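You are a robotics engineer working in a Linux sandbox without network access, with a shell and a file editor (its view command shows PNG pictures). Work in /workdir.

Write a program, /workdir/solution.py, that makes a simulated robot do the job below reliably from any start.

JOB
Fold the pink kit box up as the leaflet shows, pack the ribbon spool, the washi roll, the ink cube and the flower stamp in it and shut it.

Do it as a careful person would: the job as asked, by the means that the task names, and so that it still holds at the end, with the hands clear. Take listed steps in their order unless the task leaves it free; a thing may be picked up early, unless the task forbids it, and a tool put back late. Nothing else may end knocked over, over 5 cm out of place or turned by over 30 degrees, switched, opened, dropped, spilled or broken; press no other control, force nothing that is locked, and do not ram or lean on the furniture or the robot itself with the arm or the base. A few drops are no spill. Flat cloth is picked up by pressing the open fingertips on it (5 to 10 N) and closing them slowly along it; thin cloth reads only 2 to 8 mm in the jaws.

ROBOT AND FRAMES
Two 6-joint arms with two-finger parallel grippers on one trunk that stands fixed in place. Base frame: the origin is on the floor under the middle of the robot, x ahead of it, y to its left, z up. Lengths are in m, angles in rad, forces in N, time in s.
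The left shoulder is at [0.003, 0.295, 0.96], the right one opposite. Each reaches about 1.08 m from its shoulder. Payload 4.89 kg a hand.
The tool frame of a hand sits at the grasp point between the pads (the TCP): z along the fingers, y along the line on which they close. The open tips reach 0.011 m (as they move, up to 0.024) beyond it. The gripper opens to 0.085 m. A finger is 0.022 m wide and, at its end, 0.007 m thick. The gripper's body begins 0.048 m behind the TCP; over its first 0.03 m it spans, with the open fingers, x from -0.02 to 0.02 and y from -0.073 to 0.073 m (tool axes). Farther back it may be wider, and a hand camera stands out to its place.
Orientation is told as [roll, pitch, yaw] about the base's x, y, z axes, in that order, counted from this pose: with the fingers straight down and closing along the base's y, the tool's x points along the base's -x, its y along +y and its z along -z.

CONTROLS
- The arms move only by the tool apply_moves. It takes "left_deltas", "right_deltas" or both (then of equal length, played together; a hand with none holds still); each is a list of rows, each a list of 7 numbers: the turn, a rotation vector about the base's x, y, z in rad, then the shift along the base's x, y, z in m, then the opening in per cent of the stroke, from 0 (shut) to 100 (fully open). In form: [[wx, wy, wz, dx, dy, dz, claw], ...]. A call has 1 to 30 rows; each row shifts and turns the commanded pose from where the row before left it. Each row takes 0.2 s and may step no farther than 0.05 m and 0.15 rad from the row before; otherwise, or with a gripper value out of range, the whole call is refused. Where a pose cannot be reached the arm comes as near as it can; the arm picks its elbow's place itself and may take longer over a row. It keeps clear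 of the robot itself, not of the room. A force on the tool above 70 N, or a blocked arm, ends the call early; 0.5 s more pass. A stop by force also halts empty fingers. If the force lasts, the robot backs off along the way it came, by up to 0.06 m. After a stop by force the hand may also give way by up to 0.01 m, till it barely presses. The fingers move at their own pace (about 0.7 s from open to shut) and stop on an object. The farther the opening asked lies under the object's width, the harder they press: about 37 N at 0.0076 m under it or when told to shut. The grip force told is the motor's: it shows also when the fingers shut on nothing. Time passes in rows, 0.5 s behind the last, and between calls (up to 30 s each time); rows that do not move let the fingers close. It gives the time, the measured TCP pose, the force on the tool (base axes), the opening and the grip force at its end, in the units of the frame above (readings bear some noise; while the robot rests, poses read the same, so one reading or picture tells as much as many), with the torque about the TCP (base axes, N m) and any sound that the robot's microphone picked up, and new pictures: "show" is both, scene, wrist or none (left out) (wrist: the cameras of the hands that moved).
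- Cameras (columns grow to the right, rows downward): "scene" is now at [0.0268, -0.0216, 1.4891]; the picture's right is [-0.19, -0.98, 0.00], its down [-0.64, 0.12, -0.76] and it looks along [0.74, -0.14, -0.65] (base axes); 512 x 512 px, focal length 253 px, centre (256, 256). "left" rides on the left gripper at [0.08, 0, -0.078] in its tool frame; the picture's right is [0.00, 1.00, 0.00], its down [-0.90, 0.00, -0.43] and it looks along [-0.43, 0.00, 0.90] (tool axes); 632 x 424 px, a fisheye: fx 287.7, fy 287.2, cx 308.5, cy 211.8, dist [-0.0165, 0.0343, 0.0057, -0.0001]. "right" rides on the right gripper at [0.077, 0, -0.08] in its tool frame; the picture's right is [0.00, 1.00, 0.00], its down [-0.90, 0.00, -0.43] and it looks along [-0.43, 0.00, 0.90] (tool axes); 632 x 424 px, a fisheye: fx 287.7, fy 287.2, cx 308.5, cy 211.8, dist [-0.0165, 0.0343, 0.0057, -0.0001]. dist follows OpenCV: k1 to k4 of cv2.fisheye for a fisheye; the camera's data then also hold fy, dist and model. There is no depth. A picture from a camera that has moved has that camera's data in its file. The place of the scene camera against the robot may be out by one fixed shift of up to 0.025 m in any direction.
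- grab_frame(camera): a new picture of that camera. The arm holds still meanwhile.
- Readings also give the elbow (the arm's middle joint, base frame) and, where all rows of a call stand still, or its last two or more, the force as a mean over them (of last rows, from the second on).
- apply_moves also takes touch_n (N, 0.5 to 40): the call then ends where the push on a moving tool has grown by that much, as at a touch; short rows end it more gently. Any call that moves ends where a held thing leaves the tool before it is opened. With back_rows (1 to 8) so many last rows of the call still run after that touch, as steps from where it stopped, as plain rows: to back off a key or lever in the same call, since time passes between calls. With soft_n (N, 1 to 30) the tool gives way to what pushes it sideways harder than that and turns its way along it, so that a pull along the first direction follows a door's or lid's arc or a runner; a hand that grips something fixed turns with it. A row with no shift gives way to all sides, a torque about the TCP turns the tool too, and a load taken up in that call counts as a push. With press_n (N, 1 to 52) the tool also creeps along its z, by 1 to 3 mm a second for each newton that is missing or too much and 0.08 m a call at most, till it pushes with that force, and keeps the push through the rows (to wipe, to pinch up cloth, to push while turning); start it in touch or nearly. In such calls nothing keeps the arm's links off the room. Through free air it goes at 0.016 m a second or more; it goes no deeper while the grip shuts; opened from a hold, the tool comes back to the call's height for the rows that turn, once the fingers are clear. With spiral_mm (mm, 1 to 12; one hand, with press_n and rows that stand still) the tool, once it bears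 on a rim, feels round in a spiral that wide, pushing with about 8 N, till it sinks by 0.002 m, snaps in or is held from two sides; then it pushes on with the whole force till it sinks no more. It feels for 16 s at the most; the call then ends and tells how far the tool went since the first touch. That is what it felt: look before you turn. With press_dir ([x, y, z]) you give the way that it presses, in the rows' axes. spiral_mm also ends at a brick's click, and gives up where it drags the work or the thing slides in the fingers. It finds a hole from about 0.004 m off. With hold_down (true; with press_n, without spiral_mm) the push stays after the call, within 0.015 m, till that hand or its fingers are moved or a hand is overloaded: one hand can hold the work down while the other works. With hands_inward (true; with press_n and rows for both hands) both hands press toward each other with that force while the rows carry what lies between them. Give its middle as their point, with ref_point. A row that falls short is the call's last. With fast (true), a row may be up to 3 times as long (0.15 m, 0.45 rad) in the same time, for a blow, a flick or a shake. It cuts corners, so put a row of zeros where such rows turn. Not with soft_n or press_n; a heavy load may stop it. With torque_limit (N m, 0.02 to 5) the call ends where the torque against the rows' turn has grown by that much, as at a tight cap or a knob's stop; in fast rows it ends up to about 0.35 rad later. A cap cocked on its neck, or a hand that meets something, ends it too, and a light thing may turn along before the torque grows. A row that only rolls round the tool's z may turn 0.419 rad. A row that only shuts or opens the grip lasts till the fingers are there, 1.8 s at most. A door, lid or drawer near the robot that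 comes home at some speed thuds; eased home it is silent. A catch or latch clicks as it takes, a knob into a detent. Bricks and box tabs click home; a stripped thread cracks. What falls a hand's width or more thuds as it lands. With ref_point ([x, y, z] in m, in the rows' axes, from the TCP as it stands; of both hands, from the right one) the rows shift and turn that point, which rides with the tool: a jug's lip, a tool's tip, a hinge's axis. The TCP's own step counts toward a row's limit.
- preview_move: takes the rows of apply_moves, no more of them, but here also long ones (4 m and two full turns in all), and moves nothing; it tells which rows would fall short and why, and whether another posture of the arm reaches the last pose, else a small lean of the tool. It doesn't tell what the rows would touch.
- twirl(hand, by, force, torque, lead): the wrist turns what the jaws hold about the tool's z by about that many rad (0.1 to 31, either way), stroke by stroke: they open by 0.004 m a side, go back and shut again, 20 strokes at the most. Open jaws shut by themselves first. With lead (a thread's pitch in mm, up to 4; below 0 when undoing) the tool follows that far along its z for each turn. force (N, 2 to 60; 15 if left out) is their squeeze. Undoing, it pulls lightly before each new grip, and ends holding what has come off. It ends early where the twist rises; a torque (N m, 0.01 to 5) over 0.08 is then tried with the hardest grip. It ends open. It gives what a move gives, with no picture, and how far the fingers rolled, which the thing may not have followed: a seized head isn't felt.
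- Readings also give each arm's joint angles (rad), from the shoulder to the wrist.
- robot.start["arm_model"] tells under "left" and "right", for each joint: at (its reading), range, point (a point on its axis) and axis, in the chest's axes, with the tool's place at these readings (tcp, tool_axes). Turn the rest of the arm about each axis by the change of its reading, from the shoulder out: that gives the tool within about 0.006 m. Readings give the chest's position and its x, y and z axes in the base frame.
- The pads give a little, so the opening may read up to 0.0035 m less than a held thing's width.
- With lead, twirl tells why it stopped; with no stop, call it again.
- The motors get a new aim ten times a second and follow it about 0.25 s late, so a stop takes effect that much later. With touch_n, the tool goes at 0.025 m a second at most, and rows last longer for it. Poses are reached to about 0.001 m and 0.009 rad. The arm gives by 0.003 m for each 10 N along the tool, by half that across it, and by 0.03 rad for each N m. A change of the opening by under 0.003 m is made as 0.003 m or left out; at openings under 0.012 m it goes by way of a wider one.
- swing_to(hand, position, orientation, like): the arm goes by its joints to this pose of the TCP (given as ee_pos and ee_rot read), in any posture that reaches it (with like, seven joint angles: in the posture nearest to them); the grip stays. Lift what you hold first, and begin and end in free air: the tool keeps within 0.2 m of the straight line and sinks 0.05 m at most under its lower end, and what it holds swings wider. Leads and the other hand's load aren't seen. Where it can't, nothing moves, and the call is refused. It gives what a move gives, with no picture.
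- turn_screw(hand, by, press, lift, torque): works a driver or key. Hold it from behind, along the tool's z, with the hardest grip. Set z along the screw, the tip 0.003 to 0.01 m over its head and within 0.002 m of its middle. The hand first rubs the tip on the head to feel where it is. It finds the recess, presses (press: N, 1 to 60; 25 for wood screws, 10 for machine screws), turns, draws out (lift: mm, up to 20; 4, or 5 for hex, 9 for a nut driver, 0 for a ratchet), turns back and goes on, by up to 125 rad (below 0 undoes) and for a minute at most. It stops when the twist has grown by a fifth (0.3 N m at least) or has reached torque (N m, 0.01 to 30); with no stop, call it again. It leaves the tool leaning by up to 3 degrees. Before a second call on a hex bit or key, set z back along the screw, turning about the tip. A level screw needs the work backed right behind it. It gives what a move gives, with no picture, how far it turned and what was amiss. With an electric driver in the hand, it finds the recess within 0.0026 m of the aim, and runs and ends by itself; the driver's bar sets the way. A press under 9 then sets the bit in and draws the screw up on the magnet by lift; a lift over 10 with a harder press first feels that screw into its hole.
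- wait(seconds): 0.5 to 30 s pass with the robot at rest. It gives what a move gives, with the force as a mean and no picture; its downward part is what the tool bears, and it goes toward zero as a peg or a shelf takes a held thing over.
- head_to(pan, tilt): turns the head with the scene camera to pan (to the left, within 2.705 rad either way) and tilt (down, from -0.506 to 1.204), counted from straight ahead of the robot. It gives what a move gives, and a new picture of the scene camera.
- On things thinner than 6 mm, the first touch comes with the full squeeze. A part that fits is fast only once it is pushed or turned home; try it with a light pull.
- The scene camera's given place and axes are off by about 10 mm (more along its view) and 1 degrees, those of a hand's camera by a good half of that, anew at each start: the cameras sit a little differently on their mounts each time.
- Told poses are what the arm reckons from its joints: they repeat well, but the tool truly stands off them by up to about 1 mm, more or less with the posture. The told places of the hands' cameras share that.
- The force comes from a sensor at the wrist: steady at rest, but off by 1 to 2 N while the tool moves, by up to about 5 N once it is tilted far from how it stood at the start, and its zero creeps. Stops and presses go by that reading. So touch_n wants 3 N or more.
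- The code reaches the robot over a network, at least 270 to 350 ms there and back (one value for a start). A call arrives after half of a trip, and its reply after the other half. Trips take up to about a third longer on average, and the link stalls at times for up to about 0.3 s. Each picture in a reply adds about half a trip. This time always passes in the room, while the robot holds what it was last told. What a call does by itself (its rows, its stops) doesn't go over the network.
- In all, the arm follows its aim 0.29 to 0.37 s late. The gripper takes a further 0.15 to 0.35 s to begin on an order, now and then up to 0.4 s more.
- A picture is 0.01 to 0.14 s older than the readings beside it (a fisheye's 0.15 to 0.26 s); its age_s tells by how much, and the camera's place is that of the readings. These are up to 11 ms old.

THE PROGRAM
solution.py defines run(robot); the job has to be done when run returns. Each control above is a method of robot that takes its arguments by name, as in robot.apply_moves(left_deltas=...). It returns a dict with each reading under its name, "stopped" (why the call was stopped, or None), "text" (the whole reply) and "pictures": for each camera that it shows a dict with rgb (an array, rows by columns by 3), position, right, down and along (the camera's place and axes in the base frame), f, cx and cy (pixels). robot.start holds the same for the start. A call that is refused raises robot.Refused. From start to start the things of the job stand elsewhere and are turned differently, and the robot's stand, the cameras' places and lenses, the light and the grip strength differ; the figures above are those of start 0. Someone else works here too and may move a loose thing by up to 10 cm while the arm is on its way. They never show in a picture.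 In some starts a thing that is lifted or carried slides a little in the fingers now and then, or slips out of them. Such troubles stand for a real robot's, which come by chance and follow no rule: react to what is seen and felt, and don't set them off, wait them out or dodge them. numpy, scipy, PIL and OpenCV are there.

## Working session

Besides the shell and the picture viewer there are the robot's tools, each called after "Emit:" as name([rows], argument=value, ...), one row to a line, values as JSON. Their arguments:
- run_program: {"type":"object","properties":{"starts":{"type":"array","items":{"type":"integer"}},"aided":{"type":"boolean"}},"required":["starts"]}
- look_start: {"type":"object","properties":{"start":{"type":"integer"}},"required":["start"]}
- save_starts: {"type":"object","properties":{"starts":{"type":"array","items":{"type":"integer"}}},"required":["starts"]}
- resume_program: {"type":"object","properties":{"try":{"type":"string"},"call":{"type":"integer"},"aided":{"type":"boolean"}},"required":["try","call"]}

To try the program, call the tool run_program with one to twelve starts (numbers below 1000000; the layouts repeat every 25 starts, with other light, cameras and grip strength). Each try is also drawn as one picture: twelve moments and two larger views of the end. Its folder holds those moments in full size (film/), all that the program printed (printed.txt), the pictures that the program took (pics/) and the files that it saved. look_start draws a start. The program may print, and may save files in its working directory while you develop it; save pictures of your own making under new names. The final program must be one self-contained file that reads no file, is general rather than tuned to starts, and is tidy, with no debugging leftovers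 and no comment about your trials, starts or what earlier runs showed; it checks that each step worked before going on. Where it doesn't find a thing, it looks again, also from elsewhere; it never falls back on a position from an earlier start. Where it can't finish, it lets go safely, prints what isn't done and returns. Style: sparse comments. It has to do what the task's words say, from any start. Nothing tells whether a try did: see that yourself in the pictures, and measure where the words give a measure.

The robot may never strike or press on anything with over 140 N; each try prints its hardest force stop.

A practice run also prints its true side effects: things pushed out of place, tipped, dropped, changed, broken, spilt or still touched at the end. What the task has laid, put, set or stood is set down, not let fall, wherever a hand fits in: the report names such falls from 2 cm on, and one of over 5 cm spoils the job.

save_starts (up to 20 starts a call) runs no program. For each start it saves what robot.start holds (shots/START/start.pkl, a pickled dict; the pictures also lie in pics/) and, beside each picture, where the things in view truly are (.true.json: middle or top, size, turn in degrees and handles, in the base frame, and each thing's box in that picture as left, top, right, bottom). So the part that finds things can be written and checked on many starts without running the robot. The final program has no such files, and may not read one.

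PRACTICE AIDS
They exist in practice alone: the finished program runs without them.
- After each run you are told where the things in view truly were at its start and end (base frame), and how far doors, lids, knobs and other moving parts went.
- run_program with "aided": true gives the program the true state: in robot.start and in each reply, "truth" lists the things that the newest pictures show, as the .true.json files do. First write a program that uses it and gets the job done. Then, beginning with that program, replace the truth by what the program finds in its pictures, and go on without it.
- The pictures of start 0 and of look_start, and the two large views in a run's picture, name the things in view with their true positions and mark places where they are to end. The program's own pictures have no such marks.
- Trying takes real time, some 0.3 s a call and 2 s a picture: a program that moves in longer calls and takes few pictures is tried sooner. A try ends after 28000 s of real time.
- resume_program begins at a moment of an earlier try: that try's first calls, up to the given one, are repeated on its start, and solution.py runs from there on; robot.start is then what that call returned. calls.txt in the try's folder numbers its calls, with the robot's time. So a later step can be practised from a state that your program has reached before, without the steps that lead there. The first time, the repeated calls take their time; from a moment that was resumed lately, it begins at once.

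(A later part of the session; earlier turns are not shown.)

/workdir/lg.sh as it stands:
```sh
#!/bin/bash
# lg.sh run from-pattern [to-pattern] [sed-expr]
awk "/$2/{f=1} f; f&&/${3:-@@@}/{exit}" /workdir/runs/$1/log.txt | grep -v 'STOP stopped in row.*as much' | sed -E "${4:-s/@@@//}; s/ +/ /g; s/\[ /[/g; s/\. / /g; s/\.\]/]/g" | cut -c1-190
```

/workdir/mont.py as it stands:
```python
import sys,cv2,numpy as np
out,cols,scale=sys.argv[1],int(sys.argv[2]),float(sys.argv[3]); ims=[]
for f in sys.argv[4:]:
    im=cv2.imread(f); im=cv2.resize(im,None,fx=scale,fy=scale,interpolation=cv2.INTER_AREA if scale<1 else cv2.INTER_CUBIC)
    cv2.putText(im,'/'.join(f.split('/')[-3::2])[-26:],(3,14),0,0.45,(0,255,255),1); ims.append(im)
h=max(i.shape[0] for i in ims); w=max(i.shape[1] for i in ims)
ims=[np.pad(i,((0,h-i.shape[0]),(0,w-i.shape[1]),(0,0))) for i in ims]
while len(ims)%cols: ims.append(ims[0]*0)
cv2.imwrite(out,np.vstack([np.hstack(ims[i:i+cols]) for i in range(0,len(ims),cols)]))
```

Emit:
run_program(starts=[12,37,62,87], aided=true)

```text
start 12: the program ran to its end; ended at 481 s after 146 calls; force stops 0; side effects: none; picture: runs/022_start12/film.png
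truly, at the start (base frame, m): pink kit box middle [0.76, -0.028, 0.741], turned -8.0 degrees; ribbon spool middle [0.84, -0.351, 0.754], turned -171.0 degrees; pink kit box inside top [0.76, -0.027, 0.743], turned -8.0 degrees; washi roll middle [0.764, -0.359, 0.752], turned -171.0 degrees; ink cube middle [0.83, -0.266, 0.754], turned -176.0 degrees; flower stamp middle [0.757, -0.274, 0.754], turned -176.0 degrees; pink kit box left back ear middle [0.668, 0.075, 0.741], turned to 0.0 degrees (shut 90.0, open 0.0); pink kit box left lid wing middle [0.69, 0.162, 0.741], turned to 0.0 degrees (shut 90.0, open 0.0); pink kit box left side middle [0.655, -0.014, 0.741], turned to -0.0 degrees (shut 90.0, open 0.0); pink kit box back wall middle [0.772, 0.062, 0.741], turned to -0.0 degrees (shut 90.0, open 0.0); pink kit box lid middle [0.784, 0.146, 0.741], turned to -0.0 degrees (shut 90.0, open 0.0); pink kit box left front ear middle [0.643, -0.106, 0.741], turned to -0.0 degrees (shut 90.0, open 0.0); pink kit box lid flap middle [0.795, 0.226, 0.741], turned to 0.0 degrees (shut 90.0, open 0.0); pink kit box inner wall middle [0.74, -0.172, 0.741], turned to 0.0 degrees (shut 90.0, open 0.0); pink kit box wall top middle [0.744, -0.146, 0.741], turned to -0.0 degrees (shut 90.0, open 0.0); goods tray middle [0.797, -0.312, 0.746], turned -174.0 degrees
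truly, at the end (base frame, m): pink kit box middle [0.758, -0.027, 0.742], turned -9.0 degrees; ribbon spool middle [0.84, -0.351, 0.754], turned -171.0 degrees; pink kit box inside top [0.759, -0.026, 0.743], turned -9.0 degrees; washi roll middle [0.764, -0.359, 0.752], turned -171.0 degrees; ink cube middle [0.83, -0.266, 0.754], turned -176.0 degrees; flower stamp middle [0.757, -0.274, 0.754], turned -176.0 degrees; pink kit box wall top middle [0.749, -0.09, 0.789], turned to 94.9 degrees (shut 90.0, open 0.0); pink kit box front wall middle [0.748, -0.093, 0.766], turned to 89.4 degrees (shut 90.0, open 0.0); pink kit box inner wall middle [0.749, -0.086, 0.765], turned to 84.2 degrees (shut 90.0, open 0.0); pink kit box lid flap middle [0.771, 0.057, 0.899], turned to 95.1 degrees (shut 90.0, open 0.0); pink kit box left side middle [0.678, -0.015, 0.766], turned to 89.7 degrees (shut 90.0, open 0.0); pink kit box lid middle [0.774, 0.073, 0.839], turned to 39.1 degrees (shut 90.0, open 0.0); pink kit box right side middle [0.839, -0.04, 0.766], turned to 89.7 degrees (shut 90.0, open 0.0); pink kit box left lid wing middle [0.695, 0.067, 0.843], turned to 89.9 degrees (shut 90.0, open 0.0); pink kit box right lid wing middle [0.847, 0.044, 0.843], turned to 92.2 degrees (shut 90.0, open 0.0); pink kit box left back ear middle [0.714, 0.044, 0.766], turned to 89.4 degrees (shut 90.0, open 0.0)
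truly, parts that move: pink kit box left back ear turns from 90 (shut) to 0 (open) degrees: 0 at the start, -2.8 to 152.1 on the way, 89.4 at the end; pink kit box left lid wing turns from 90 (shut) to 0 (open) degrees: 0 at the start, 0 to 155.6 on the way, 89.9 at the end; pink kit box left side turns from 90 (shut) to 0 (open) degrees: -0 at the start, -0 to 135.8 on the way, 89.7 at the end; pink kit box back wall turns from 90 (shut) to 0 (open) degrees: -0 at the start, -0.2 to 90.9 on the way, 90.9 at the end; pink kit box lid turns from 90 (shut) to 0 (open) degrees: -0 at the start, -0.3 to 70.7 on the way, 39.1 at the end; pink kit box left front ear turns from 90 (shut) to 0 (open) degrees: -0 at the start, -2.8 to 149.2 on the way, 89.6 at the end; pink kit box lid flap turns from 90 (shut) to 0 (open) degrees: 0 at the start, 0 to 160.8 on the way, 95.1 at the end; pink kit box inner wall turns from 90 (shut) to 0 (open) degrees: 0 at the start, 0 to 107.9 on the way, 84.2 at the end

start 37: the program ran to its end; ended at 487 s after 148 calls; force stops 0; side effects: none; picture: runs/022_start37/film.png
truly, at the start (base frame, m): pink kit box middle [0.76, -0.028, 0.741], turned -8.0 degrees; ribbon spool middle [0.84, -0.351, 0.754], turned -171.0 degrees; pink kit box inside top [0.76, -0.027, 0.743], turned -8.0 degrees; washi roll middle [0.764, -0.359, 0.752], turned -171.0 degrees; ink cube middle [0.83, -0.266, 0.754], turned -176.0 degrees; flower stamp middle [0.757, -0.274, 0.754], turned -176.0 degrees; pink kit box left back ear middle [0.668, 0.075, 0.741], turned to 0.0 degrees (shut 90.0, open 0.0); pink kit box left side middle [0.655, -0.014, 0.741], turned to -0.0 degrees (shut 90.0, open 0.0); pink kit box left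 lid wing middle [0.69, 0.162, 0.741], turned to 0.0 degrees (shut 90.0, open 0.0); pink kit box left front ear middle [0.643, -0.106, 0.741], turned to -0.0 degrees (shut 90.0, open 0.0); pink kit box back wall middle [0.772, 0.062, 0.741], turned to -0.0 degrees (shut 90.0, open 0.0); pink kit box lid middle [0.784, 0.146, 0.741], turned to -0.0 degrees (shut 90.0, open 0.0); pink kit box lid flap middle [0.795, 0.226, 0.741], turned to 0.0 degrees (shut 90.0, open 0.0); pink kit box front wall middle [0.748, -0.118, 0.741], turned to -0.0 degrees (shut 90.0, open 0.0); pink kit box wall top middle [0.744, -0.146, 0.741], turned to -0.0 degrees (shut 90.0, open 0.0); pink kit box inner wall middle [0.74, -0.172, 0.741], turned to 0.0 degrees (shut 90.0, open 0.0)
truly, at the end (base frame, m): pink kit box middle [0.757, -0.031, 0.741], turned -10.0 degrees; ribbon spool middle [0.84, -0.351, 0.754], turned -171.0 degrees; pink kit box inside top [0.758, -0.029, 0.743], turned -10.0 degrees; washi roll middle [0.764, -0.359, 0.752], turned -171.0 degrees; ink cube middle [0.83, -0.266, 0.754], turned -176.0 degrees; flower stamp middle [0.757, -0.274, 0.754], turned -176.0 degrees; pink kit box wall top middle [0.746, -0.093, 0.79], turned to 88.5 degrees (shut 90.0, open 0.0); pink kit box lid flap middle [0.765, 0.012, 0.891], turned to 89.5 degrees (shut 90.0, open 0.0); pink kit box front wall middle [0.745, -0.096, 0.766], turned to 89.4 degrees (shut 90.0, open 0.0); pink kit box inner wall middle [0.747, -0.089, 0.766], turned to 90.7 degrees (shut 90.0, open 0.0); pink kit box lid middle [0.771, 0.047, 0.838], turned to 55.3 degrees (shut 90.0, open 0.0); pink kit box left lid wing middle [0.692, 0.043, 0.836], turned to 89.7 degrees (shut 90.0, open 0.0);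 pink kit box right lid wing middle [0.844, 0.016, 0.836], turned to 91.2 degrees (shut 90.0, open 0.0); pink kit box right side middle [0.838, -0.045, 0.766], turned to 89.5 degrees (shut 90.0, open 0.0); pink kit box left side middle [0.677, -0.016, 0.766], turned to 89.5 degrees (shut 90.0, open 0.0); pink kit box left back ear middle [0.715, 0.042, 0.766], turned to 88.5 degrees (shut 90.0, open 0.0)
truly, parts that move: pink kit box left back ear turns from 90 (shut) to 0 (open) degrees: 0 at the start, -7.9 to 152 on the way, 88.5 at the end; pink kit box left side turns from 90 (shut) to 0 (open) degrees: -0 at the start, -0 to 138.3 on the way, 89.5 at the end; pink kit box left lid wing turns from 90 (shut) to 0 (open) degrees: 0 at the start, 0 to 154.4 on the way, 89.7 at the end; pink kit box left front ear turns from 90 (shut) to 0 (open) degrees: -0 at the start, -7.9 to 151.9 on the way, 89.6 at the end; pink kit box back wall turns from 90 (shut) to 0 (open) degrees: -0 at the start, -0.2 to 90.5 on the way, 51.1 at the end; pink kit box lid turns from 90 (shut) to 0 (open) degrees: -0 at the start, -0.3 to 92.6 on the way, 55.3 at the end; pink kit box lid flap turns from 90 (shut) to 0 (open) degrees: 0 at the start, 0 to 151.3 on the way, 89.5 at the end; pink kit box front wall turns from 90 (shut) to 0 (open) degrees: -0 at the start, -6 to 90.6 on the way, 89.4 at the end

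start 62: the program ran to its end; ended at 487 s after 148 calls; force stops 0; side effects: kit box flap is still touched; picture: runs/022_start62/film.png
truly, at the start (base frame, m): pink kit box middle [0.76, -0.028, 0.741], turned -8.0 degrees; ribbon spool middle [0.84, -0.351, 0.754], turned -171.0 degrees; pink kit box inside top [0.76, -0.027, 0.743], turned -8.0 degrees; washi roll middle [0.764, -0.359, 0.752], turned -171.0 degrees; ink cube middle [0.83, -0.266, 0.754], turned -176.0 degrees; flower stamp middle [0.757, -0.274, 0.754], turned -176.0 degrees; pink kit box left lid wing middle [0.69, 0.162, 0.741], turned to 0.0 degrees (shut 90.0, open 0.0); pink kit box left back ear middle [0.668, 0.075, 0.741], turned to 0.0 degrees (shut 90.0, open 0.0); pink kit box lid middle [0.784, 0.146, 0.741], turned to -0.0 degrees (shut 90.0, open 0.0); pink kit box back wall middle [0.772, 0.062, 0.741], turned to -0.0 degrees (shut 90.0, open 0.0); pink kit box left side middle [0.655, -0.014, 0.741], turned to -0.0 degrees (shut 90.0, open 0.0); pink kit box lid flap middle [0.795, 0.226, 0.741], turned to 0.0 degrees (shut 90.0, open 0.0); pink kit box right lid wing middle [0.878, 0.136, 0.741], turned to 0.0 degrees (shut 90.0, open 0.0); pink kit box left front ear middle [0.643, -0.106, 0.741], turned to -0.0 degrees (shut 90.0, open 0.0); pink kit box right back ear middle [0.877, 0.047, 0.741], turned to 0.0 degrees (shut 90.0, open 0.0); pink kit box front wall middle [0.748, -0.118, 0.741], turned to -0.0 degrees (shut 90.0, open 0.0)
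truly, at the end (base frame, m): pink kit box middle [0.76, -0.03, 0.741], turned -8.0 degrees; ribbon spool middle [0.84, -0.351, 0.754], turned -171.0 degrees; washi roll middle [0.764, -0.359, 0.752], turned -171.0 degrees; ink cube middle [0.83, -0.266, 0.754], turned -176.0 degrees; flower stamp middle [0.757, -0.274, 0.754], turned -176.0 degrees; pink kit box lid flap middle [0.752, -0.094, 0.831], turned to 12.3 degrees (shut 90.0, open 0.0); pink kit box wall top middle [0.752, -0.093, 0.789], turned to 90.8 degrees (shut 90.0, open 0.0); pink kit box front wall middle [0.751, -0.096, 0.766], turned to 89.4 degrees (shut 90.0, open 0.0); pink kit box lid middle [0.762, -0.018, 0.809], turned to 75.7 degrees (shut 90.0, open 0.0); pink kit box left lid wing middle [0.684, -0.016, 0.793], turned to 89.6 degrees (shut 90.0, open 0.0); pink kit box right lid wing middle [0.837, -0.036, 0.793], turned to 89.4 degrees (shut 90.0, open 0.0); pink kit box left side middle [0.679, -0.019, 0.766], turned to 89.2 degrees (shut 90.0, open 0.0); pink kit box right side middle [0.841, -0.041, 0.766], turned to 89.2 degrees (shut 90.0, open 0.0); pink kit box back wall middle [0.77, 0.038, 0.766], turned to 85.4 degrees (shut 90.0, open 0.0); pink kit box left back ear middle [0.715, 0.041, 0.766], turned to 89.2 degrees (shut 90.0, open 0.0); pink kit box right back ear middle [0.823, 0.026, 0.766], turned to 89.2 degrees (shut 90.0, open 0.0)
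truly, parts that move: pink kit box left lid wing turns from 90 (shut) to 0 (open) degrees: 0 at the start, 0 to 152.5 on the way, 89.6 at the end; pink kit box left back ear turns from 90 (shut) to 0 (open) degrees: 0 at the start, -7.8 to 147.2 on the way, 89.2 at the end; pink kit box lid turns from 90 (shut) to 0 (open) degrees: -0 at the start, -0.1 to 88.4 on the way, 75.7 at the end; pink kit box back wall turns from 90 (shut) to 0 (open) degrees: -0 at the start, -0.4 to 90.5 on the way, 85.4 at the end; pink kit box left side turns from 90 (shut) to 0 (open) degrees: -0 at the start, -0 to 138.3 on the way, 89.2 at the end; pink kit box lid flap turns from 90 (shut) to 0 (open) degrees: 0 at the start, -3.7 to 127.6 on the way, 12.3 at the end; pink kit box right lid wing turns from 90 (shut) to 0 (open) degrees: 0 at the start, 0 to 151.6 on the way, 89.4 at the end; pink kit box left front ear turns from 90 (shut) to 0 (open) degrees: -0 at the start, -7.9 to 151.6 on the way, 89.6 at the end

start 87: the program ran to its end; ended at 477 s after 151 calls; force stops 0; side effects: kit box flap is still touched; picture: runs/022_start87/film.png
truly, at the start (base frame, m): pink kit box middle [0.76, -0.028, 0.741], turned -8.0 degrees; ribbon spool middle [0.84, -0.351, 0.754], turned -171.0 degrees; pink kit box inside top [0.76, -0.027, 0.743], turned -8.0 degrees; washi roll middle [0.764, -0.359, 0.752], turned -171.0 degrees; ink cube middle [0.83, -0.266, 0.754], turned -176.0 degrees; flower stamp middle [0.757, -0.274, 0.754], turned -176.0 degrees; pink kit box left back ear middle [0.668, 0.075, 0.741], turned to 0.0 degrees (shut 90.0, open 0.0); pink kit box left side middle [0.655, -0.014, 0.741], turned to -0.0 degrees (shut 90.0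, open 0.0); pink kit box left lid wing middle [0.69, 0.162, 0.741], turned to 0.0 degrees (shut 90.0, open 0.0); pink kit box back wall middle [0.772, 0.062, 0.741], turned to -0.0 degrees (shut 90.0, open 0.0); pink kit box left front ear middle [0.643, -0.106, 0.741], turned to -0.0 degrees (shut 90.0, open 0.0); pink kit box lid middle [0.784, 0.146, 0.741], turned to -0.0 degrees (shut 90.0, open 0.0); pink kit box front wall middle [0.748, -0.118, 0.741], turned to -0.0 degrees (shut 90.0, open 0.0); pink kit box wall top middle [0.744, -0.146, 0.741], turned to -0.0 degrees (shut 90.0, open 0.0); pink kit box lid flap middle [0.795, 0.226, 0.741], turned to 0.0 degrees (shut 90.0, open 0.0); pink kit box right back ear middle [0.877, 0.047, 0.741], turned to 0.0 degrees (shut 90.0, open 0.0)
truly, at the end (base frame, m): pink kit box middle [0.758, -0.032, 0.741], turned -9.0 degrees; ribbon spool middle [0.84, -0.351, 0.754], turned -171.0 degrees; washi roll middle [0.764, -0.359, 0.752], turned -171.0 degrees; ink cube middle [0.83, -0.266, 0.754], turned -176.0 degrees; flower stamp middle [0.757, -0.274, 0.754], turned -176.0 degrees; pink kit box lid flap middle [0.753, -0.061, 0.883], turned to -27.5 degrees (shut 90.0, open 0.0); pink kit box wall top middle [0.747, -0.095, 0.79], turned to 89.7 degrees (shut 90.0, open 0.0); pink kit box front wall middle [0.747, -0.098, 0.766], turned to 89.4 degrees (shut 90.0, open 0.0); pink kit box inner wall middle [0.748, -0.091, 0.766], turned to 89.4 degrees (shut 90.0, open 0.0); pink kit box lid middle [0.762, -0.006, 0.827], turned to 60.9 degrees (shut 90.0, open 0.0); pink kit box right lid wing middle [0.836, -0.032, 0.815], turned to 89.4 degrees (shut 90.0, open 0.0); pink kit box left lid wing middle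 [0.683, -0.007, 0.815], turned to 89.6 degrees (shut 90.0, open 0.0); pink kit box right side middle [0.838, -0.045, 0.766], turned to 89.7 degrees (shut 90.0, open 0.0); pink kit box left side middle [0.677, -0.019, 0.766], turned to 89.7 degrees (shut 90.0, open 0.0); pink kit box back wall middle [0.769, 0.038, 0.765], turned to 80.6 degrees (shut 90.0, open 0.0); pink kit box right back ear middle [0.822, 0.022, 0.766], turned to 89.0 degrees (shut 90.0, open 0.0)
truly, parts that move: pink kit box left back ear turns from 90 (shut) to 0 (open) degrees: 0 at the start, -8.7 to 148.9 on the way, 90 at the end; pink kit box left side turns from 90 (shut) to 0 (open) degrees: -0 at the start, -0 to 138.7 on the way, 89.7 at the end; pink kit box left lid wing turns from 90 (shut) to 0 (open) degrees: 0 at the start, 0 to 152.1 on the way, 89.6 at the end; pink kit box back wall turns from 90 (shut) to 0 (open) degrees: -0 at the start, -0.2 to 90.5 on the way, 80.6 at the end; pink kit box left front ear turns from 90 (shut) to 0 (open) degrees: -0 at the start, -8.7 to 146.9 on the way, 89.6 at the end; pink kit box lid turns from 90 (shut) to 0 (open) degrees: -0 at the start, -0.4 to 95 on the way, 60.9 at the end; pink kit box front wall turns from 90 (shut) to 0 (open) degrees: -0 at the start, -1 to 90.6 on the way, 89.4 at the end; pink kit box wall top turns from 90 (shut) to 0 (open) degrees: -0 at the start, -0.6 to 97.1 on the way, 89.7 at the end
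```

```bash
cd /workdir && for s in 12 37; do echo == $s; ./lg.sh 022_start$s "CHECKPOINT ears" "CHECKPOINT front" | grep -E "pressed|click|arc|free"; ./lg.sh 022_start$s "CHECKPOINT lid" "@@@" 's/(Ls|Rs|Lfe|Rfe|Lbe|Rbe|fr|top|in)=[0-9]+ ?//g'; done
```

```text
== 12
#65 t217 r arc tcp[0 -83 99] e[0 -0.8 0.3] F[-0.4 -3.7 1.3] w61 | in=14 Lbe=89 Rbe=86 top=40 fr=33 Ls=80 Lfe=87 Rfe=86 Rs=81 box [-0.2 1 1 ] 0 t0
#67 t223 r free tcp[1 -134 117] e[0.9 -0.2 0.1] F[-0.3 -0.6 -0.5] w61 | Lbe=89 in=1 Rbe=86 Ls=80 top=24 Rs=81 Lfe=87 Rfe=86 fr=29 box [-0.2 1 1 ] 0 t0
 TXT heard: click, click
#76 t251 r pressed tcp[0 -62 74] e[0.2 1.5 14.9] F[-9.6 -2.3 31.2] w0 | top=89 in=90 fr=91 Lbe=89 Rbe=86 Lfe=91 Rfe=91 Ls=89 Rs=89 box [-0.2 1 1 ] 0 t0
#77 t253 r free tcp[0 -63 98] e[0.3 -0 -1.1] F[0.1 0 -0.9] w0 | top=90 Lbe=89 Rbe=86 in=90 fr=89 Ls=89 Rfe=90 Lfe=90 Rs=89 box [-0.2 1 1 ] 0 t0
CHECKPOINT lid 112
plan left (-1, np.float64(1.5707963267948966), np.float64(0.7853981633974483)) 0.0117 (0, -8, 2.8) (array([0., -5., 31]), np.float64(1.41), array([-0.05, -0.3 ]))
#115 t365 r hold tcp[-1 -6 28] e[0 0 0] F[0.4 3.3 29.2] w0 | 
#117 t372 l grip tcp[-76 192 35] e[0.8 -1.3 -0.1] F[3 -2.8 1.8] w3 | 
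#118 t375 l 55 tcp[-77 103 125] e[0.3 0 -0.9] F[-2 1 -2] w3 | Lw=90 lid=6 bk=56 box [-0.2 1 1 ] 0 t0
#120 t383 l free tcp[-77 164 144] e[-0.2 -0.6 -0.3] F[-0.3 0.2 -0.1] w40 | Lw=90 bk=24 box [0 0 1] 0 t0
plan left (np.float64(1.5707963267948966), 0.5) 0.0054 (0, -63.3, 51) (array([-2., -66., 79]), np.float64(0.89), array([-0.35, -0.43]))
#123 t393 r hold tcp[-3 -68 76] e[0 0 0] F[-1.6 2.5 27.8] w0 | 
#125 t402 l swept tcp[-1 35 158] e[-0.7 -0.4 -0.6] F[-0.5 0.7 2 ] w0 | lid=27 flap=95 Lw=90 Rw=92 bk=90 box [-1 -0.2 5 ] 0 t3
#127 t414 l back tcp[-0 189 134] e[-0.1 -0.7 -0.9] F[-0.3 -1.2 0.2] w0 | flap=95 lid=12 Lw=90 Rw=92 box [-0.8 -1.1 3 ] 0 t1
CHECKPOINT back 128
plan left (np.float64(1.5707963267948966), 0.5) 0.0115 fence (array([-0., -84., 41]), np.float64(1.41), array([-0.09, -0.59]))
#131 t421 r fence tcp[-1 -84 40] e[-0.8 -0.1 -0.8] F[-1.7 1 -0.5] w85 | 
#133 t427 l shutting tcp[0 114 169] e[0.1 -0.4 0.6] F[0.3 -0.2 -0.2] w0 | flap=95 lid=15 Lw=90 Rw=92 bk=70 box [0.8 1.1 2 ] 0 t1
#134 t430 l shutting tcp[-0 25 152] e[-0.3 -0.2 0 ] F[0.6 0.5 1.3] w0 | lid=36 flap=95 Lw=90 Rw=92 bk=90 box [0.8 1.1 3 ] 0 t1
#135 t433 l shutting tcp[0 -4 119] e[0.3 0.5 0.3] F[0 0.4 1.3] w0 | lid=60 flap=95 Lw=90 Rw=92 bk=90 box [0.8 1.1 3 ] 0 t1
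#136 t436 l shutting tcp[1 -10 105] e[0 0 0] F[0.2 0.4 3.3] w0 | lid=70 flap=95 Lw=90 Rw=92 bk=90 box [1 0.2 1 ] 0 t0
#137 t438 l shutting tcp[1 -11 105] e[0 0 0] F[-0.4 0.5 3.3] w0 | lid=70 flap=95 Lw=90 Rw=92 bk=90 box [1 0.2 1 ] 0 t0
#138 t440 l shutting tcp[1 -10 105] e[0 0 0] F[0.1 0.4 2.6] w0 | lid=70 flap=95 Lw=90 Rw=92 bk=90 box [1 0.2 1 ] 0 t0
#139 t442 l press tcp[1 -10 105] e[0 0 0] F[0.1 0.7 3 ] w0 | lid=70 flap=95 Lw=90 Rw=92 bk=90 box [1 0.2 1 ] 0 t0
CHECKPOINT pressed 139
#141 t458 l off tcp[-0 -11 104] e[-0.1 7.9 28.8] F[-13.1 19.4 58 ] w0 | lid=71 flap=95 Lw=90 Rw=92 bk=91 box [1 0.2 1 ] 0 t0
#142 t459 l off tcp[1 -13 104] e[0.5 6.2 12.2] F[-2.3 15.3 25.8] w0 | lid=70 flap=95 Lw=90 Rw=92 bk=91 box [1.3 -1.8 1 ] 0 t0
#143 t462 l off tcp[-2 -19 175] e[-1.6 0.1 -1.6] F[0.5 -1 0.2] w0 | flap=95 lid=39 Lw=90 Rw=92 box [1 0.2 2 ] 0 t0
#146 t481 l later tcp[-2 -19 175] e[-1.6 0.1 -1.5] F[0.3 -0.7 0.2] w0 | flap=95 lid=39 Lw=90 Rw=92 box [1 0.2 2 ] 0 t0
== 37
#63 t213 r arc tcp[0 -82 98] e[0.2 -0.5 -0.1] F[2 -3.7 1.4] w61 | in=14 Lbe=89 Rbe=86 top=41 fr=32 Ls=82 Rfe=86 Lfe=89 Rs=81 box [-0.3 2 1 ] 0 t0
#65 t219 r free tcp[0 -133 117] e[0.5 0.2 -0.2] F[0.1 -0.5 0.1] w60 | Lbe=89 in=1 Rbe=86 Ls=82 top=24 Rs=81 Lfe=89 Rfe=86 fr=29 box [-0.3 2 1 ] 0 t0
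 TXT heard: click, click
#74 t246 r pressed tcp[0 -62 73] e[0.1 1.1 14.2] F[-6.1 -1.5 29.5] w0 | top=86 in=93 fr=90 Lbe=89 Rbe=86 Lfe=91 Ls=89 Rs=89 box [-0.2 1 1 ] 0 t0
#75 t248 r free tcp[-0 -64 99] e[-0.3 -0.2 -0.5] F[0.2 0.1 -0.1] w0 | top=88 Lbe=89 Rbe=86 in=91 fr=89 Ls=89 Rs=89 Lfe=90 box [-0.2 1 1 ] 0 t0
CHECKPOINT lid 109
plan left (-1, np.float64(1.5707963267948966), np.float64(0.7853981633974483)) 0.0117 (0, -8, 2.8) (array([0., -5., 31]), np.float64(1.4), array([-0.05, -0.3 ]))
#112 t360 r hold tcp[-1 -6 27] e[0 0 0] F[-1.6 1.3 28.1] w0 | 
#114 t367 l grip tcp[-77 192 35] e[-0.4 -1 -0.2] F[-0.9 -0.6 1.5] w3 | 
#115 t370 l 55 tcp[-77 103 126] e[-0 0.1 0 ] F[-3.6 3.4 0.6] w3 | Lw=90 lid=7 bk=54 box [0 0 1] 0 t0
#117 t378 l free tcp[-77 165 144] e[0 -0.4 -0.3] F[0.1 0 1.1] w40 | Lw=90 bk=23 box [0.2 -1 1 ] 0 t0
plan left (np.float64(1.5707963267948966), 0.5) 0.0054 (0, -63.3, 51) (array([2., -66., 79]), np.float64(1.92), array([0.19, -0.52]))
#120 t389 r hold tcp[0 -68 76] e[0 0 0] F[-0.3 0.6 27.8] w0 | 
#122 t399 l swept tcp[0 36 158] e[0.2 0.3 -0.8] F[2.3 2.3 3 ] w0 | lid=27 flap=89 Lw=90 Rw=91 box [0.2 -1 4 ] 0 t2
#124 t410 l back tcp[0 190 134] e[0.3 0.4 -0.5] F[-0.1 0.6 2.1] w0 | flap=89 lid=12 Rw=91 Lw=90 box [1.2 -0.8 2 ] 0 t1
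CHECKPOINT back 125
plan left (np.float64(1.5707963267948966), 0.5) 0.0115 fence (array([0., -84., 41]), np.float64(1.4), array([-0.1 , -0.59]))
#128 t417 r fence tcp[0 -84 41] e[0.2 -0.1 0.4] F[0.8 -1.2 0.4] w85 | 
#130 t423 l shutting tcp[-1 115 169] e[-0.6 0.5 0.5] F[0.4 1.4 1.5] w0 | flap=89 lid=15 Lw=90 Rw=91 box [0 0 2] 0 t0
#131 t427 l shutting tcp[-1 26 152] e[-0.7 0.2 0.3] F[0.5 1.6 3.1] w0 | lid=35 flap=89 Lw=90 Rw=91 box [0 0 3] 0 t1
#132 t429 l shutting tcp[-0 -4 119] e[-0.4 0.4 0.6] F[0.4 2.3 2.9] w0 | lid=60 flap=89 Rw=91 Lw=90 bk=90 box [0 0 3] 0 t1
#133 t432 r lifted tcp[-0 -89 94] e[-0.2 -0.7 -0 ] F[0.8 -1.6 0.2] w85 | flap=89 lid=59 Rw=91 Lw=90 bk=90 box [-0.5 -3.1 1 ] 0 t0
#134 t435 r tucked tcp[0 -65 87] e[0.2 -0.7 0.4] F[1.1 -2.6 0.3] w85 | flap=106 lid=60 Rw=91 Lw=90 bk=90 box [-0.6 -2.1 1 ] 0 t0
#135 t436 l both tcp[-0 -8 112] e[-0.2 0.6 1.2] F[0.1 1.4 4.3] w0 | flap=108 lid=64 Rw=91 Lw=90 bk=90 box [-0.6 -2.1 1 ] 0 t0
#136 t438 l both tcp[-0 -11 106] e[-0.2 0.8 1.8] F[-0.6 2 3.7] w0 | flap=109 lid=69 Rw=91 Lw=90 bk=90 box [0.3 -2 1 ] 0 t0
#137 t440 l both tcp[-0 -14 98] e[-0.2 0.8 2.2] F[1.3 3.6 5.8] w0 | flap=111 lid=75 Rw=91 Lw=90 box [0.2 -1 1 ] 0 t0
#139 t444 l shutting tcp[-1 -15 93] e[-0.5 0.4 0.7] F[0.4 1.1 3.3] w0 | lid=79 flap=97 Rw=91 Lw=90 box [-0.6 -2.1 1 ] 0 t0
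#140 t446 l shutting tcp[-1 -17 81] e[-0.7 0.5 0.6] F[0.8 1.1 4 ] w0 | lid=87 flap=93 Rw=91 Lw=90 box [-0.6 -2.1 1 ] 0 t0
#141 t448 l shutting tcp[-0 -18 73] e[-0.3 1.3 5.9] F[-2.5 2.9 14.6] w0 | lid=93 flap=89 Rw=91 Lw=90 box [-0.5 -3.1 1 ] 0 t0
#142 t450 l press tcp[-0 -18 73] e[-0.3 1.3 9.7] F[-5.2 3.1 21.2] w0 | lid=93 flap=89 Rw=91 Lw=90 box [-0.5 -3.1 1 ] 0 t0
CHECKPOINT pressed 142
#144 t464 l off tcp[-1 -19 75] e[-0.9 -0 0.5] F[-0.3 1 2.9] w0 | lid=92 flap=89 Lw=90 Rw=91 bk=90 box [-0.5 -3.1 1 ] 0 t0
#145 t466 l off tcp[-1 -19 92] e[-0.8 0.4 0.1] F[0.2 0.6 1.7] w0 | lid=84 flap=92 Lw=90 Rw=91 box [-0.5 -3.1 1 ] 0 t0
#146 t470 l off tcp[-1 -18 177] e[-0.7 0.7 0.3] F[0.3 1.4 1.7] w0 | flap=90 lid=55 Lw=90 Rw=91 bk=51 box [-0.3 -4.1 1 ] 0 t0
#148 t486 l later tcp[-1 -18 177] e[-0.5 0.7 0.3] F[0.2 1.3 1.9] w0 | flap=90 lid=55 Lw=90 Rw=91 bk=51 box [-0.3 -4.1 1 ] 0 t0
```

View /workdir/runs/022_start37/film.png

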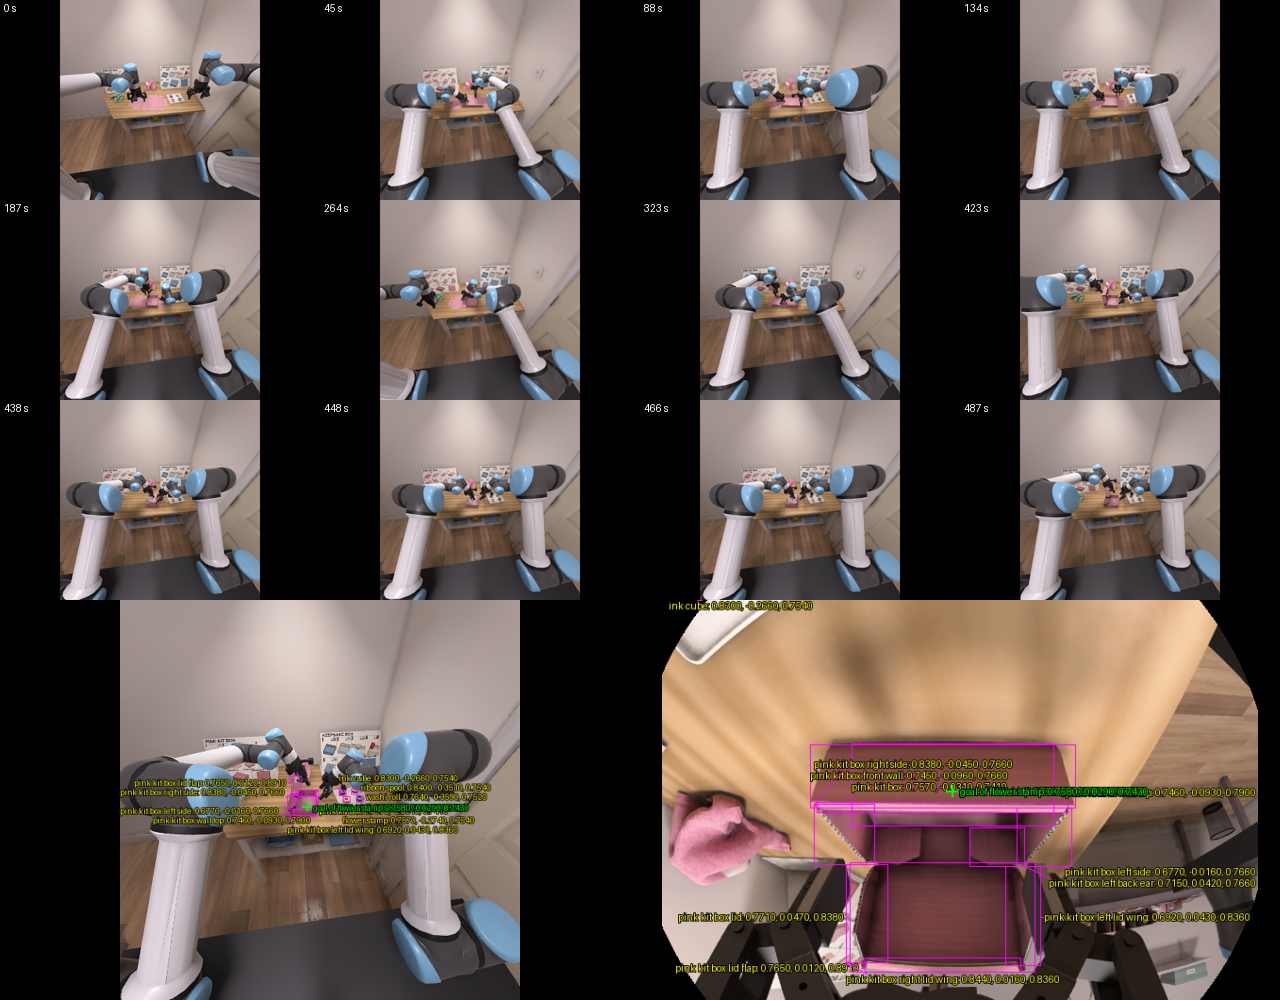

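```bash
cd /workdir && for s in 62 87; do echo == $s; ./lg.sh 022_start$s "CHECKPOINT back" "@@@" 's/(Ls|Rs|Lfe|Rfe|Lbe|Rbe|fr|top|in)=[0-9]+ ?//g'; done; ls runs/003_start10 runs/003_start10/pics pics
```

```text
== 62
CHECKPOINT back 125
plan left (np.float64(1.5707963267948966), 0.5) 0.0115 fence (array([0., -84., 41]), np.float64(1.43), array([-0.08, -0.59]))
#128 t418 r fence tcp[1 -83 41] e[0.7 0.5 -0.3] F[-1 0.3 2.5] w85 | 
#130 t423 l shutting tcp[0 115 169] e[0 0.1 0.7] F[-2 -0.3 -2.2] w0 | flap=74 lid=14 Lw=90 Rw=90 box [0 0 2] 0 t1
#131 t426 l shutting tcp[0 25 153] e[0.2 -0.2 1 ] F[-1.6 0.4 -1.1] w0 | flap=74 lid=34 Rw=90 Lw=90 box [0.1 -1 2 ] 0 t1
#132 t429 l shutting tcp[0 -4 119] e[0.1 -0 0.9] F[-2.2 -0 -0.6] w0 | lid=59 flap=74 Rw=90 Lw=90 bk=90 box [0.1 -1 2 ] 0 t0
#133 t432 r lifted tcp[1 -91 97] e[0.6 -0.4 -0.6] F[-0.9 -0.7 2.4] w85 | flap=74 lid=59 Rw=90 Lw=90 bk=90 box [0.1 -1 1 ] 0 t0
#134 t434 r tucked tcp[1 -65 86] e[0.8 -0.5 -0 ] F[-1.1 -2.3 1.8] w85 | flap=95 lid=61 Rw=90 Lw=90 bk=90 box [0.4 4.1 1 ] 0 t0
#135 t436 l both tcp[-0 -8 112] e[-0.2 0.6 1 ] F[-2.2 0.4 -0.3] w0 | flap=95 lid=65 Rw=90 Lw=90 bk=90 box [-0.6 4 1 ] 0 t0
#136 t438 l both tcp[-0 -11 105] e[-0.5 0.5 1.1] F[-1.6 0.5 0.4] w0 | flap=92 lid=70 Rw=90 Lw=90 bk=90 box [-0.6 4 1 ] 0 t0
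#137 t440 l both tcp[0 -12 104] e[0.2 2.1 9 ] F[-5.8 6.6 15.3] w0 | flap=92 lid=70 Rw=90 Lw=90 
#139 t443 l shutting tcp[1 -13 104] e[0.9 2 12.4] F[-7.1 5.2 20.8] w0 | lid=70 flap=91 Rw=90 Lw=90 
#140 t445 l shutting tcp[1 -13 104] e[0 0 0] F[-2.1 1.5 3.4] w0 | lid=71 flap=89 Rw=90 Lw=90 
#141 t448 l shutting tcp[0 -17 79] e[0 0 0] F[-2.2 -0.1 2.2] w0 | lid=88 flap=6 Lw=90 Rw=90 bk=90 
#142 t451 l press tcp[0 -17 78] e[0 0 0] F[-2.8 -0.6 1.4] w0 | lid=88 flap=-4 Lw=90 Rw=90 bk=90 
CHECKPOINT pressed 142
#144 t465 l off tcp[-0 -18 78] e[-0.2 0.7 3.1] F[-3.5 1.9 6.4] w0 | lid=88 flap=-1 Lw=90 Rw=90 
#145 t467 l off tcp[-1 -20 91] e[-0.9 -1.2 -1.1] F[-1.2 -1 -1.8] w0 | flap=3 lid=81 Lw=90 Rw=90 
#146 t470 l off tcp[-1 -20 176] e[-0.7 -1 -1.1] F[-1.7 -1.3 -2.3] w0 | flap=12 lid=76 Lw=90 Rw=90 box [0.3 -2 1 ] 0 t0
#148 t486 l later tcp[-1 -20 176] e[-0.7 -1 -1 ] F[-1.6 -1 -2.7] w0 | flap=12 lid=76 Lw=90 Rw=89 box [0.3 -2 1 ] 0 t0
== 87
CHECKPOINT back 128
plan left (np.float64(1.5707963267948966), 0.5) 0.0115 fence (array([-0., -84., 41]), np.float64(1.41), array([-0.09, -0.59]))
#131 t409 r fence tcp[-1 -84 41] e[-0.6 -0.2 -0.4] F[-0.6 0.3 0.5] w85 | 
#133 t415 l shutting tcp[-0 115 168] e[-0.5 0 -0.2] F[0.3 2.6 0.9] w0 | flap=57 lid=14 Rw=90 Lw=90 box [-0.8 -1.1 2 ] 0 t0
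#134 t418 l shutting tcp[-1 25 152] e[-0.6 -0.4 0.3] F[0.2 3.2 2 ] w0 | lid=35 flap=57 Rw=90 Lw=90 box [-0.8 -1.1 3 ] 0 t1
#135 t420 l shutting tcp[-1 -4 119] e[-1 0.1 0.1] F[0.2 2.8 2.2] w0 | lid=59 flap=57 Rw=90 Lw=90 bk=90 box [-0.8 -1.1 2 ] 0 t0
#136 t423 r lifted tcp[-0 -94 104] e[-0.2 -0.2 -0.7] F[-0.4 0.2 0.4] w85 | flap=57 lid=59 Rw=89 Lw=90 bk=90 box [-1.7 -2.3 1 ] 0 t0
#137 t427 r tucked tcp[-0 -65 87] e[-0 -0.8 0.3] F[0 -1.9 0.9] w85 | flap=76 lid=64 Lw=90 Rw=89 bk=90 box [-0.9 12 1 ] 0 t0
#138 t428 l both tcp[-0 -9 111] e[-0.4 -0.3 0.1] F[-0.1 2 1.2] w0 | flap=72 lid=69 Rw=89 Lw=90 bk=90 
#139 t430 l both tcp[-1 -12 105] e[-0.6 -0.6 0.3] F[-0.2 2.1 1.5] w0 | flap=65 lid=73 Rw=89 Lw=90 
#140 t432 l both tcp[-1 -15 95] e[-1 -0.5 -0.1] F[-0.5 2.7 2 ] w0 | flap=57 lid=79 Rw=89 Lw=90 box [-0.9 12 1 ] 0 t0
#142 t435 l shutting tcp[-1 -16 92] e[-0.9 -0.4 -0.1] F[-0.2 2.6 1.9] w0 | lid=81 flap=57 Rw=89 Lw=90 box [-0.9 12 1 ] 0 t0
#143 t437 l shutting tcp[-1 -17 83] e[-0.9 0.4 2.6] F[-0.4 3.8 6.9] w0 | lid=86 flap=32 Rw=89 Lw=90 bk=90 box [-0.9 12 1 ] 0 t0
#144 t439 l shutting tcp[-1 -17 78] e[-0.7 1.7 11 ] F[-5.9 7.6 21.4] w0 | lid=89 flap=-20 Lw=90 Rw=89 bk=90 box [-0.7 11 1 ] 0 t0
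#145 t441 l press tcp[-1 -17 75] e[-0.7 1.8 12.2] F[-6.9 7.3 24.9] w0 | flap=-55 lid=90 Lw=90 Rw=89 bk=90 box [-0.7 11 1 ] 0 t0
CHECKPOINT pressed 145
#147 t455 l off tcp[-1 -20 75] e[-1.2 -0.5 0.2] F[-0.2 3 3.1] w0 | flap=-45 lid=94 Lw=90 Rw=89 bk=87 box [-0.3 8.1 1 ] 0 t0
#148 t457 l off tcp[-0 -19 92] e[-0.4 -0.3 0 ] F[-0.3 2.1 0.4] w0 | flap=-32 lid=85 Rw=89 Lw=90 box [-0.3 8.1 1 ] 0 t0
#149 t460 l off tcp[-1 -19 176] e[-1 -0.2 -0.4] F[0.4 2.3 0.6] w0 | flap=-28 lid=61 Lw=90 box [-0.4 -4.1 1 ] 0 t0
#151 t476 l later tcp[-1 -19 176] e[-1 -0.2 -0.4] F[0.3 2.1 0.8] w0 | flap=-28 lid=61 Lw=90 box [-0.4 -4.1 1 ] 0 t0
pics:

runs/003_start10:
calls.txt
film
film.png
pics
printed.txt
solution.py

runs/003_start10/pics:
000_left.json
000_left.png
000_right.json
000_right.png
000_scene.json
000_scene.png
002_left.json
002_left.png
003_left.json
003_left.png
005_left.json
005_left.png
006_left.json
006_left.png
007_left.json
007_left.png
010_left.json
010_left.png
010_scene.json
010_scene.png
011_left.json
011_left.png
012_left.json
012_left.png
013_left.json
013_left.png
013_scene.json
013_scene.png
```

```bash
cd /workdir && python3 mont.py v.png 3 0.66 runs/003_start10/pics/00[23567]_left.png runs/003_start10/pics/01[0123]_left.png
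```

```text
(no output)
```

View /workdir/v.png

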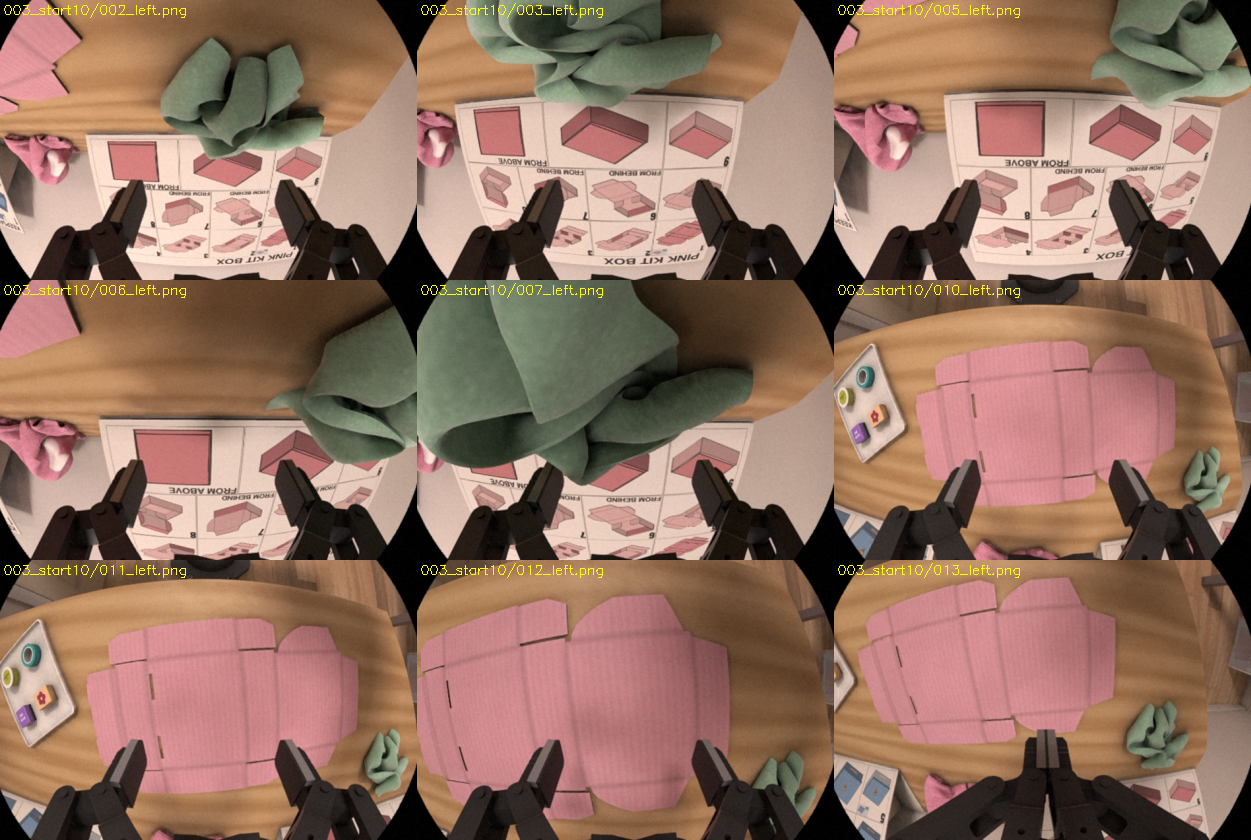

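```bash
cd /workdir && python3 - <<'E'
import cv2,numpy as np
a=cv2.imread('runs/003_start10/pics/005_left.png')[::-1,::-1]
b=cv2.imread('runs/003_start10/pics/006_left.png')[::-1,::-1]
c=cv2.imread('runs/003_start10/pics/003_left.png')[::-1,::-1]
A=cv2.resize(a[10:290,0:480],None,fx=2.6,fy=2.6,interpolation=cv2.INTER_CUBIC)
B=cv2.resize(b[30:220,40:520],None,fx=2.6,fy=2.6,interpolation=cv2.INTER_CUBIC)
cv2.imwrite('v.png',np.vstack([A,B]))
E
```

```text
(no output)
```

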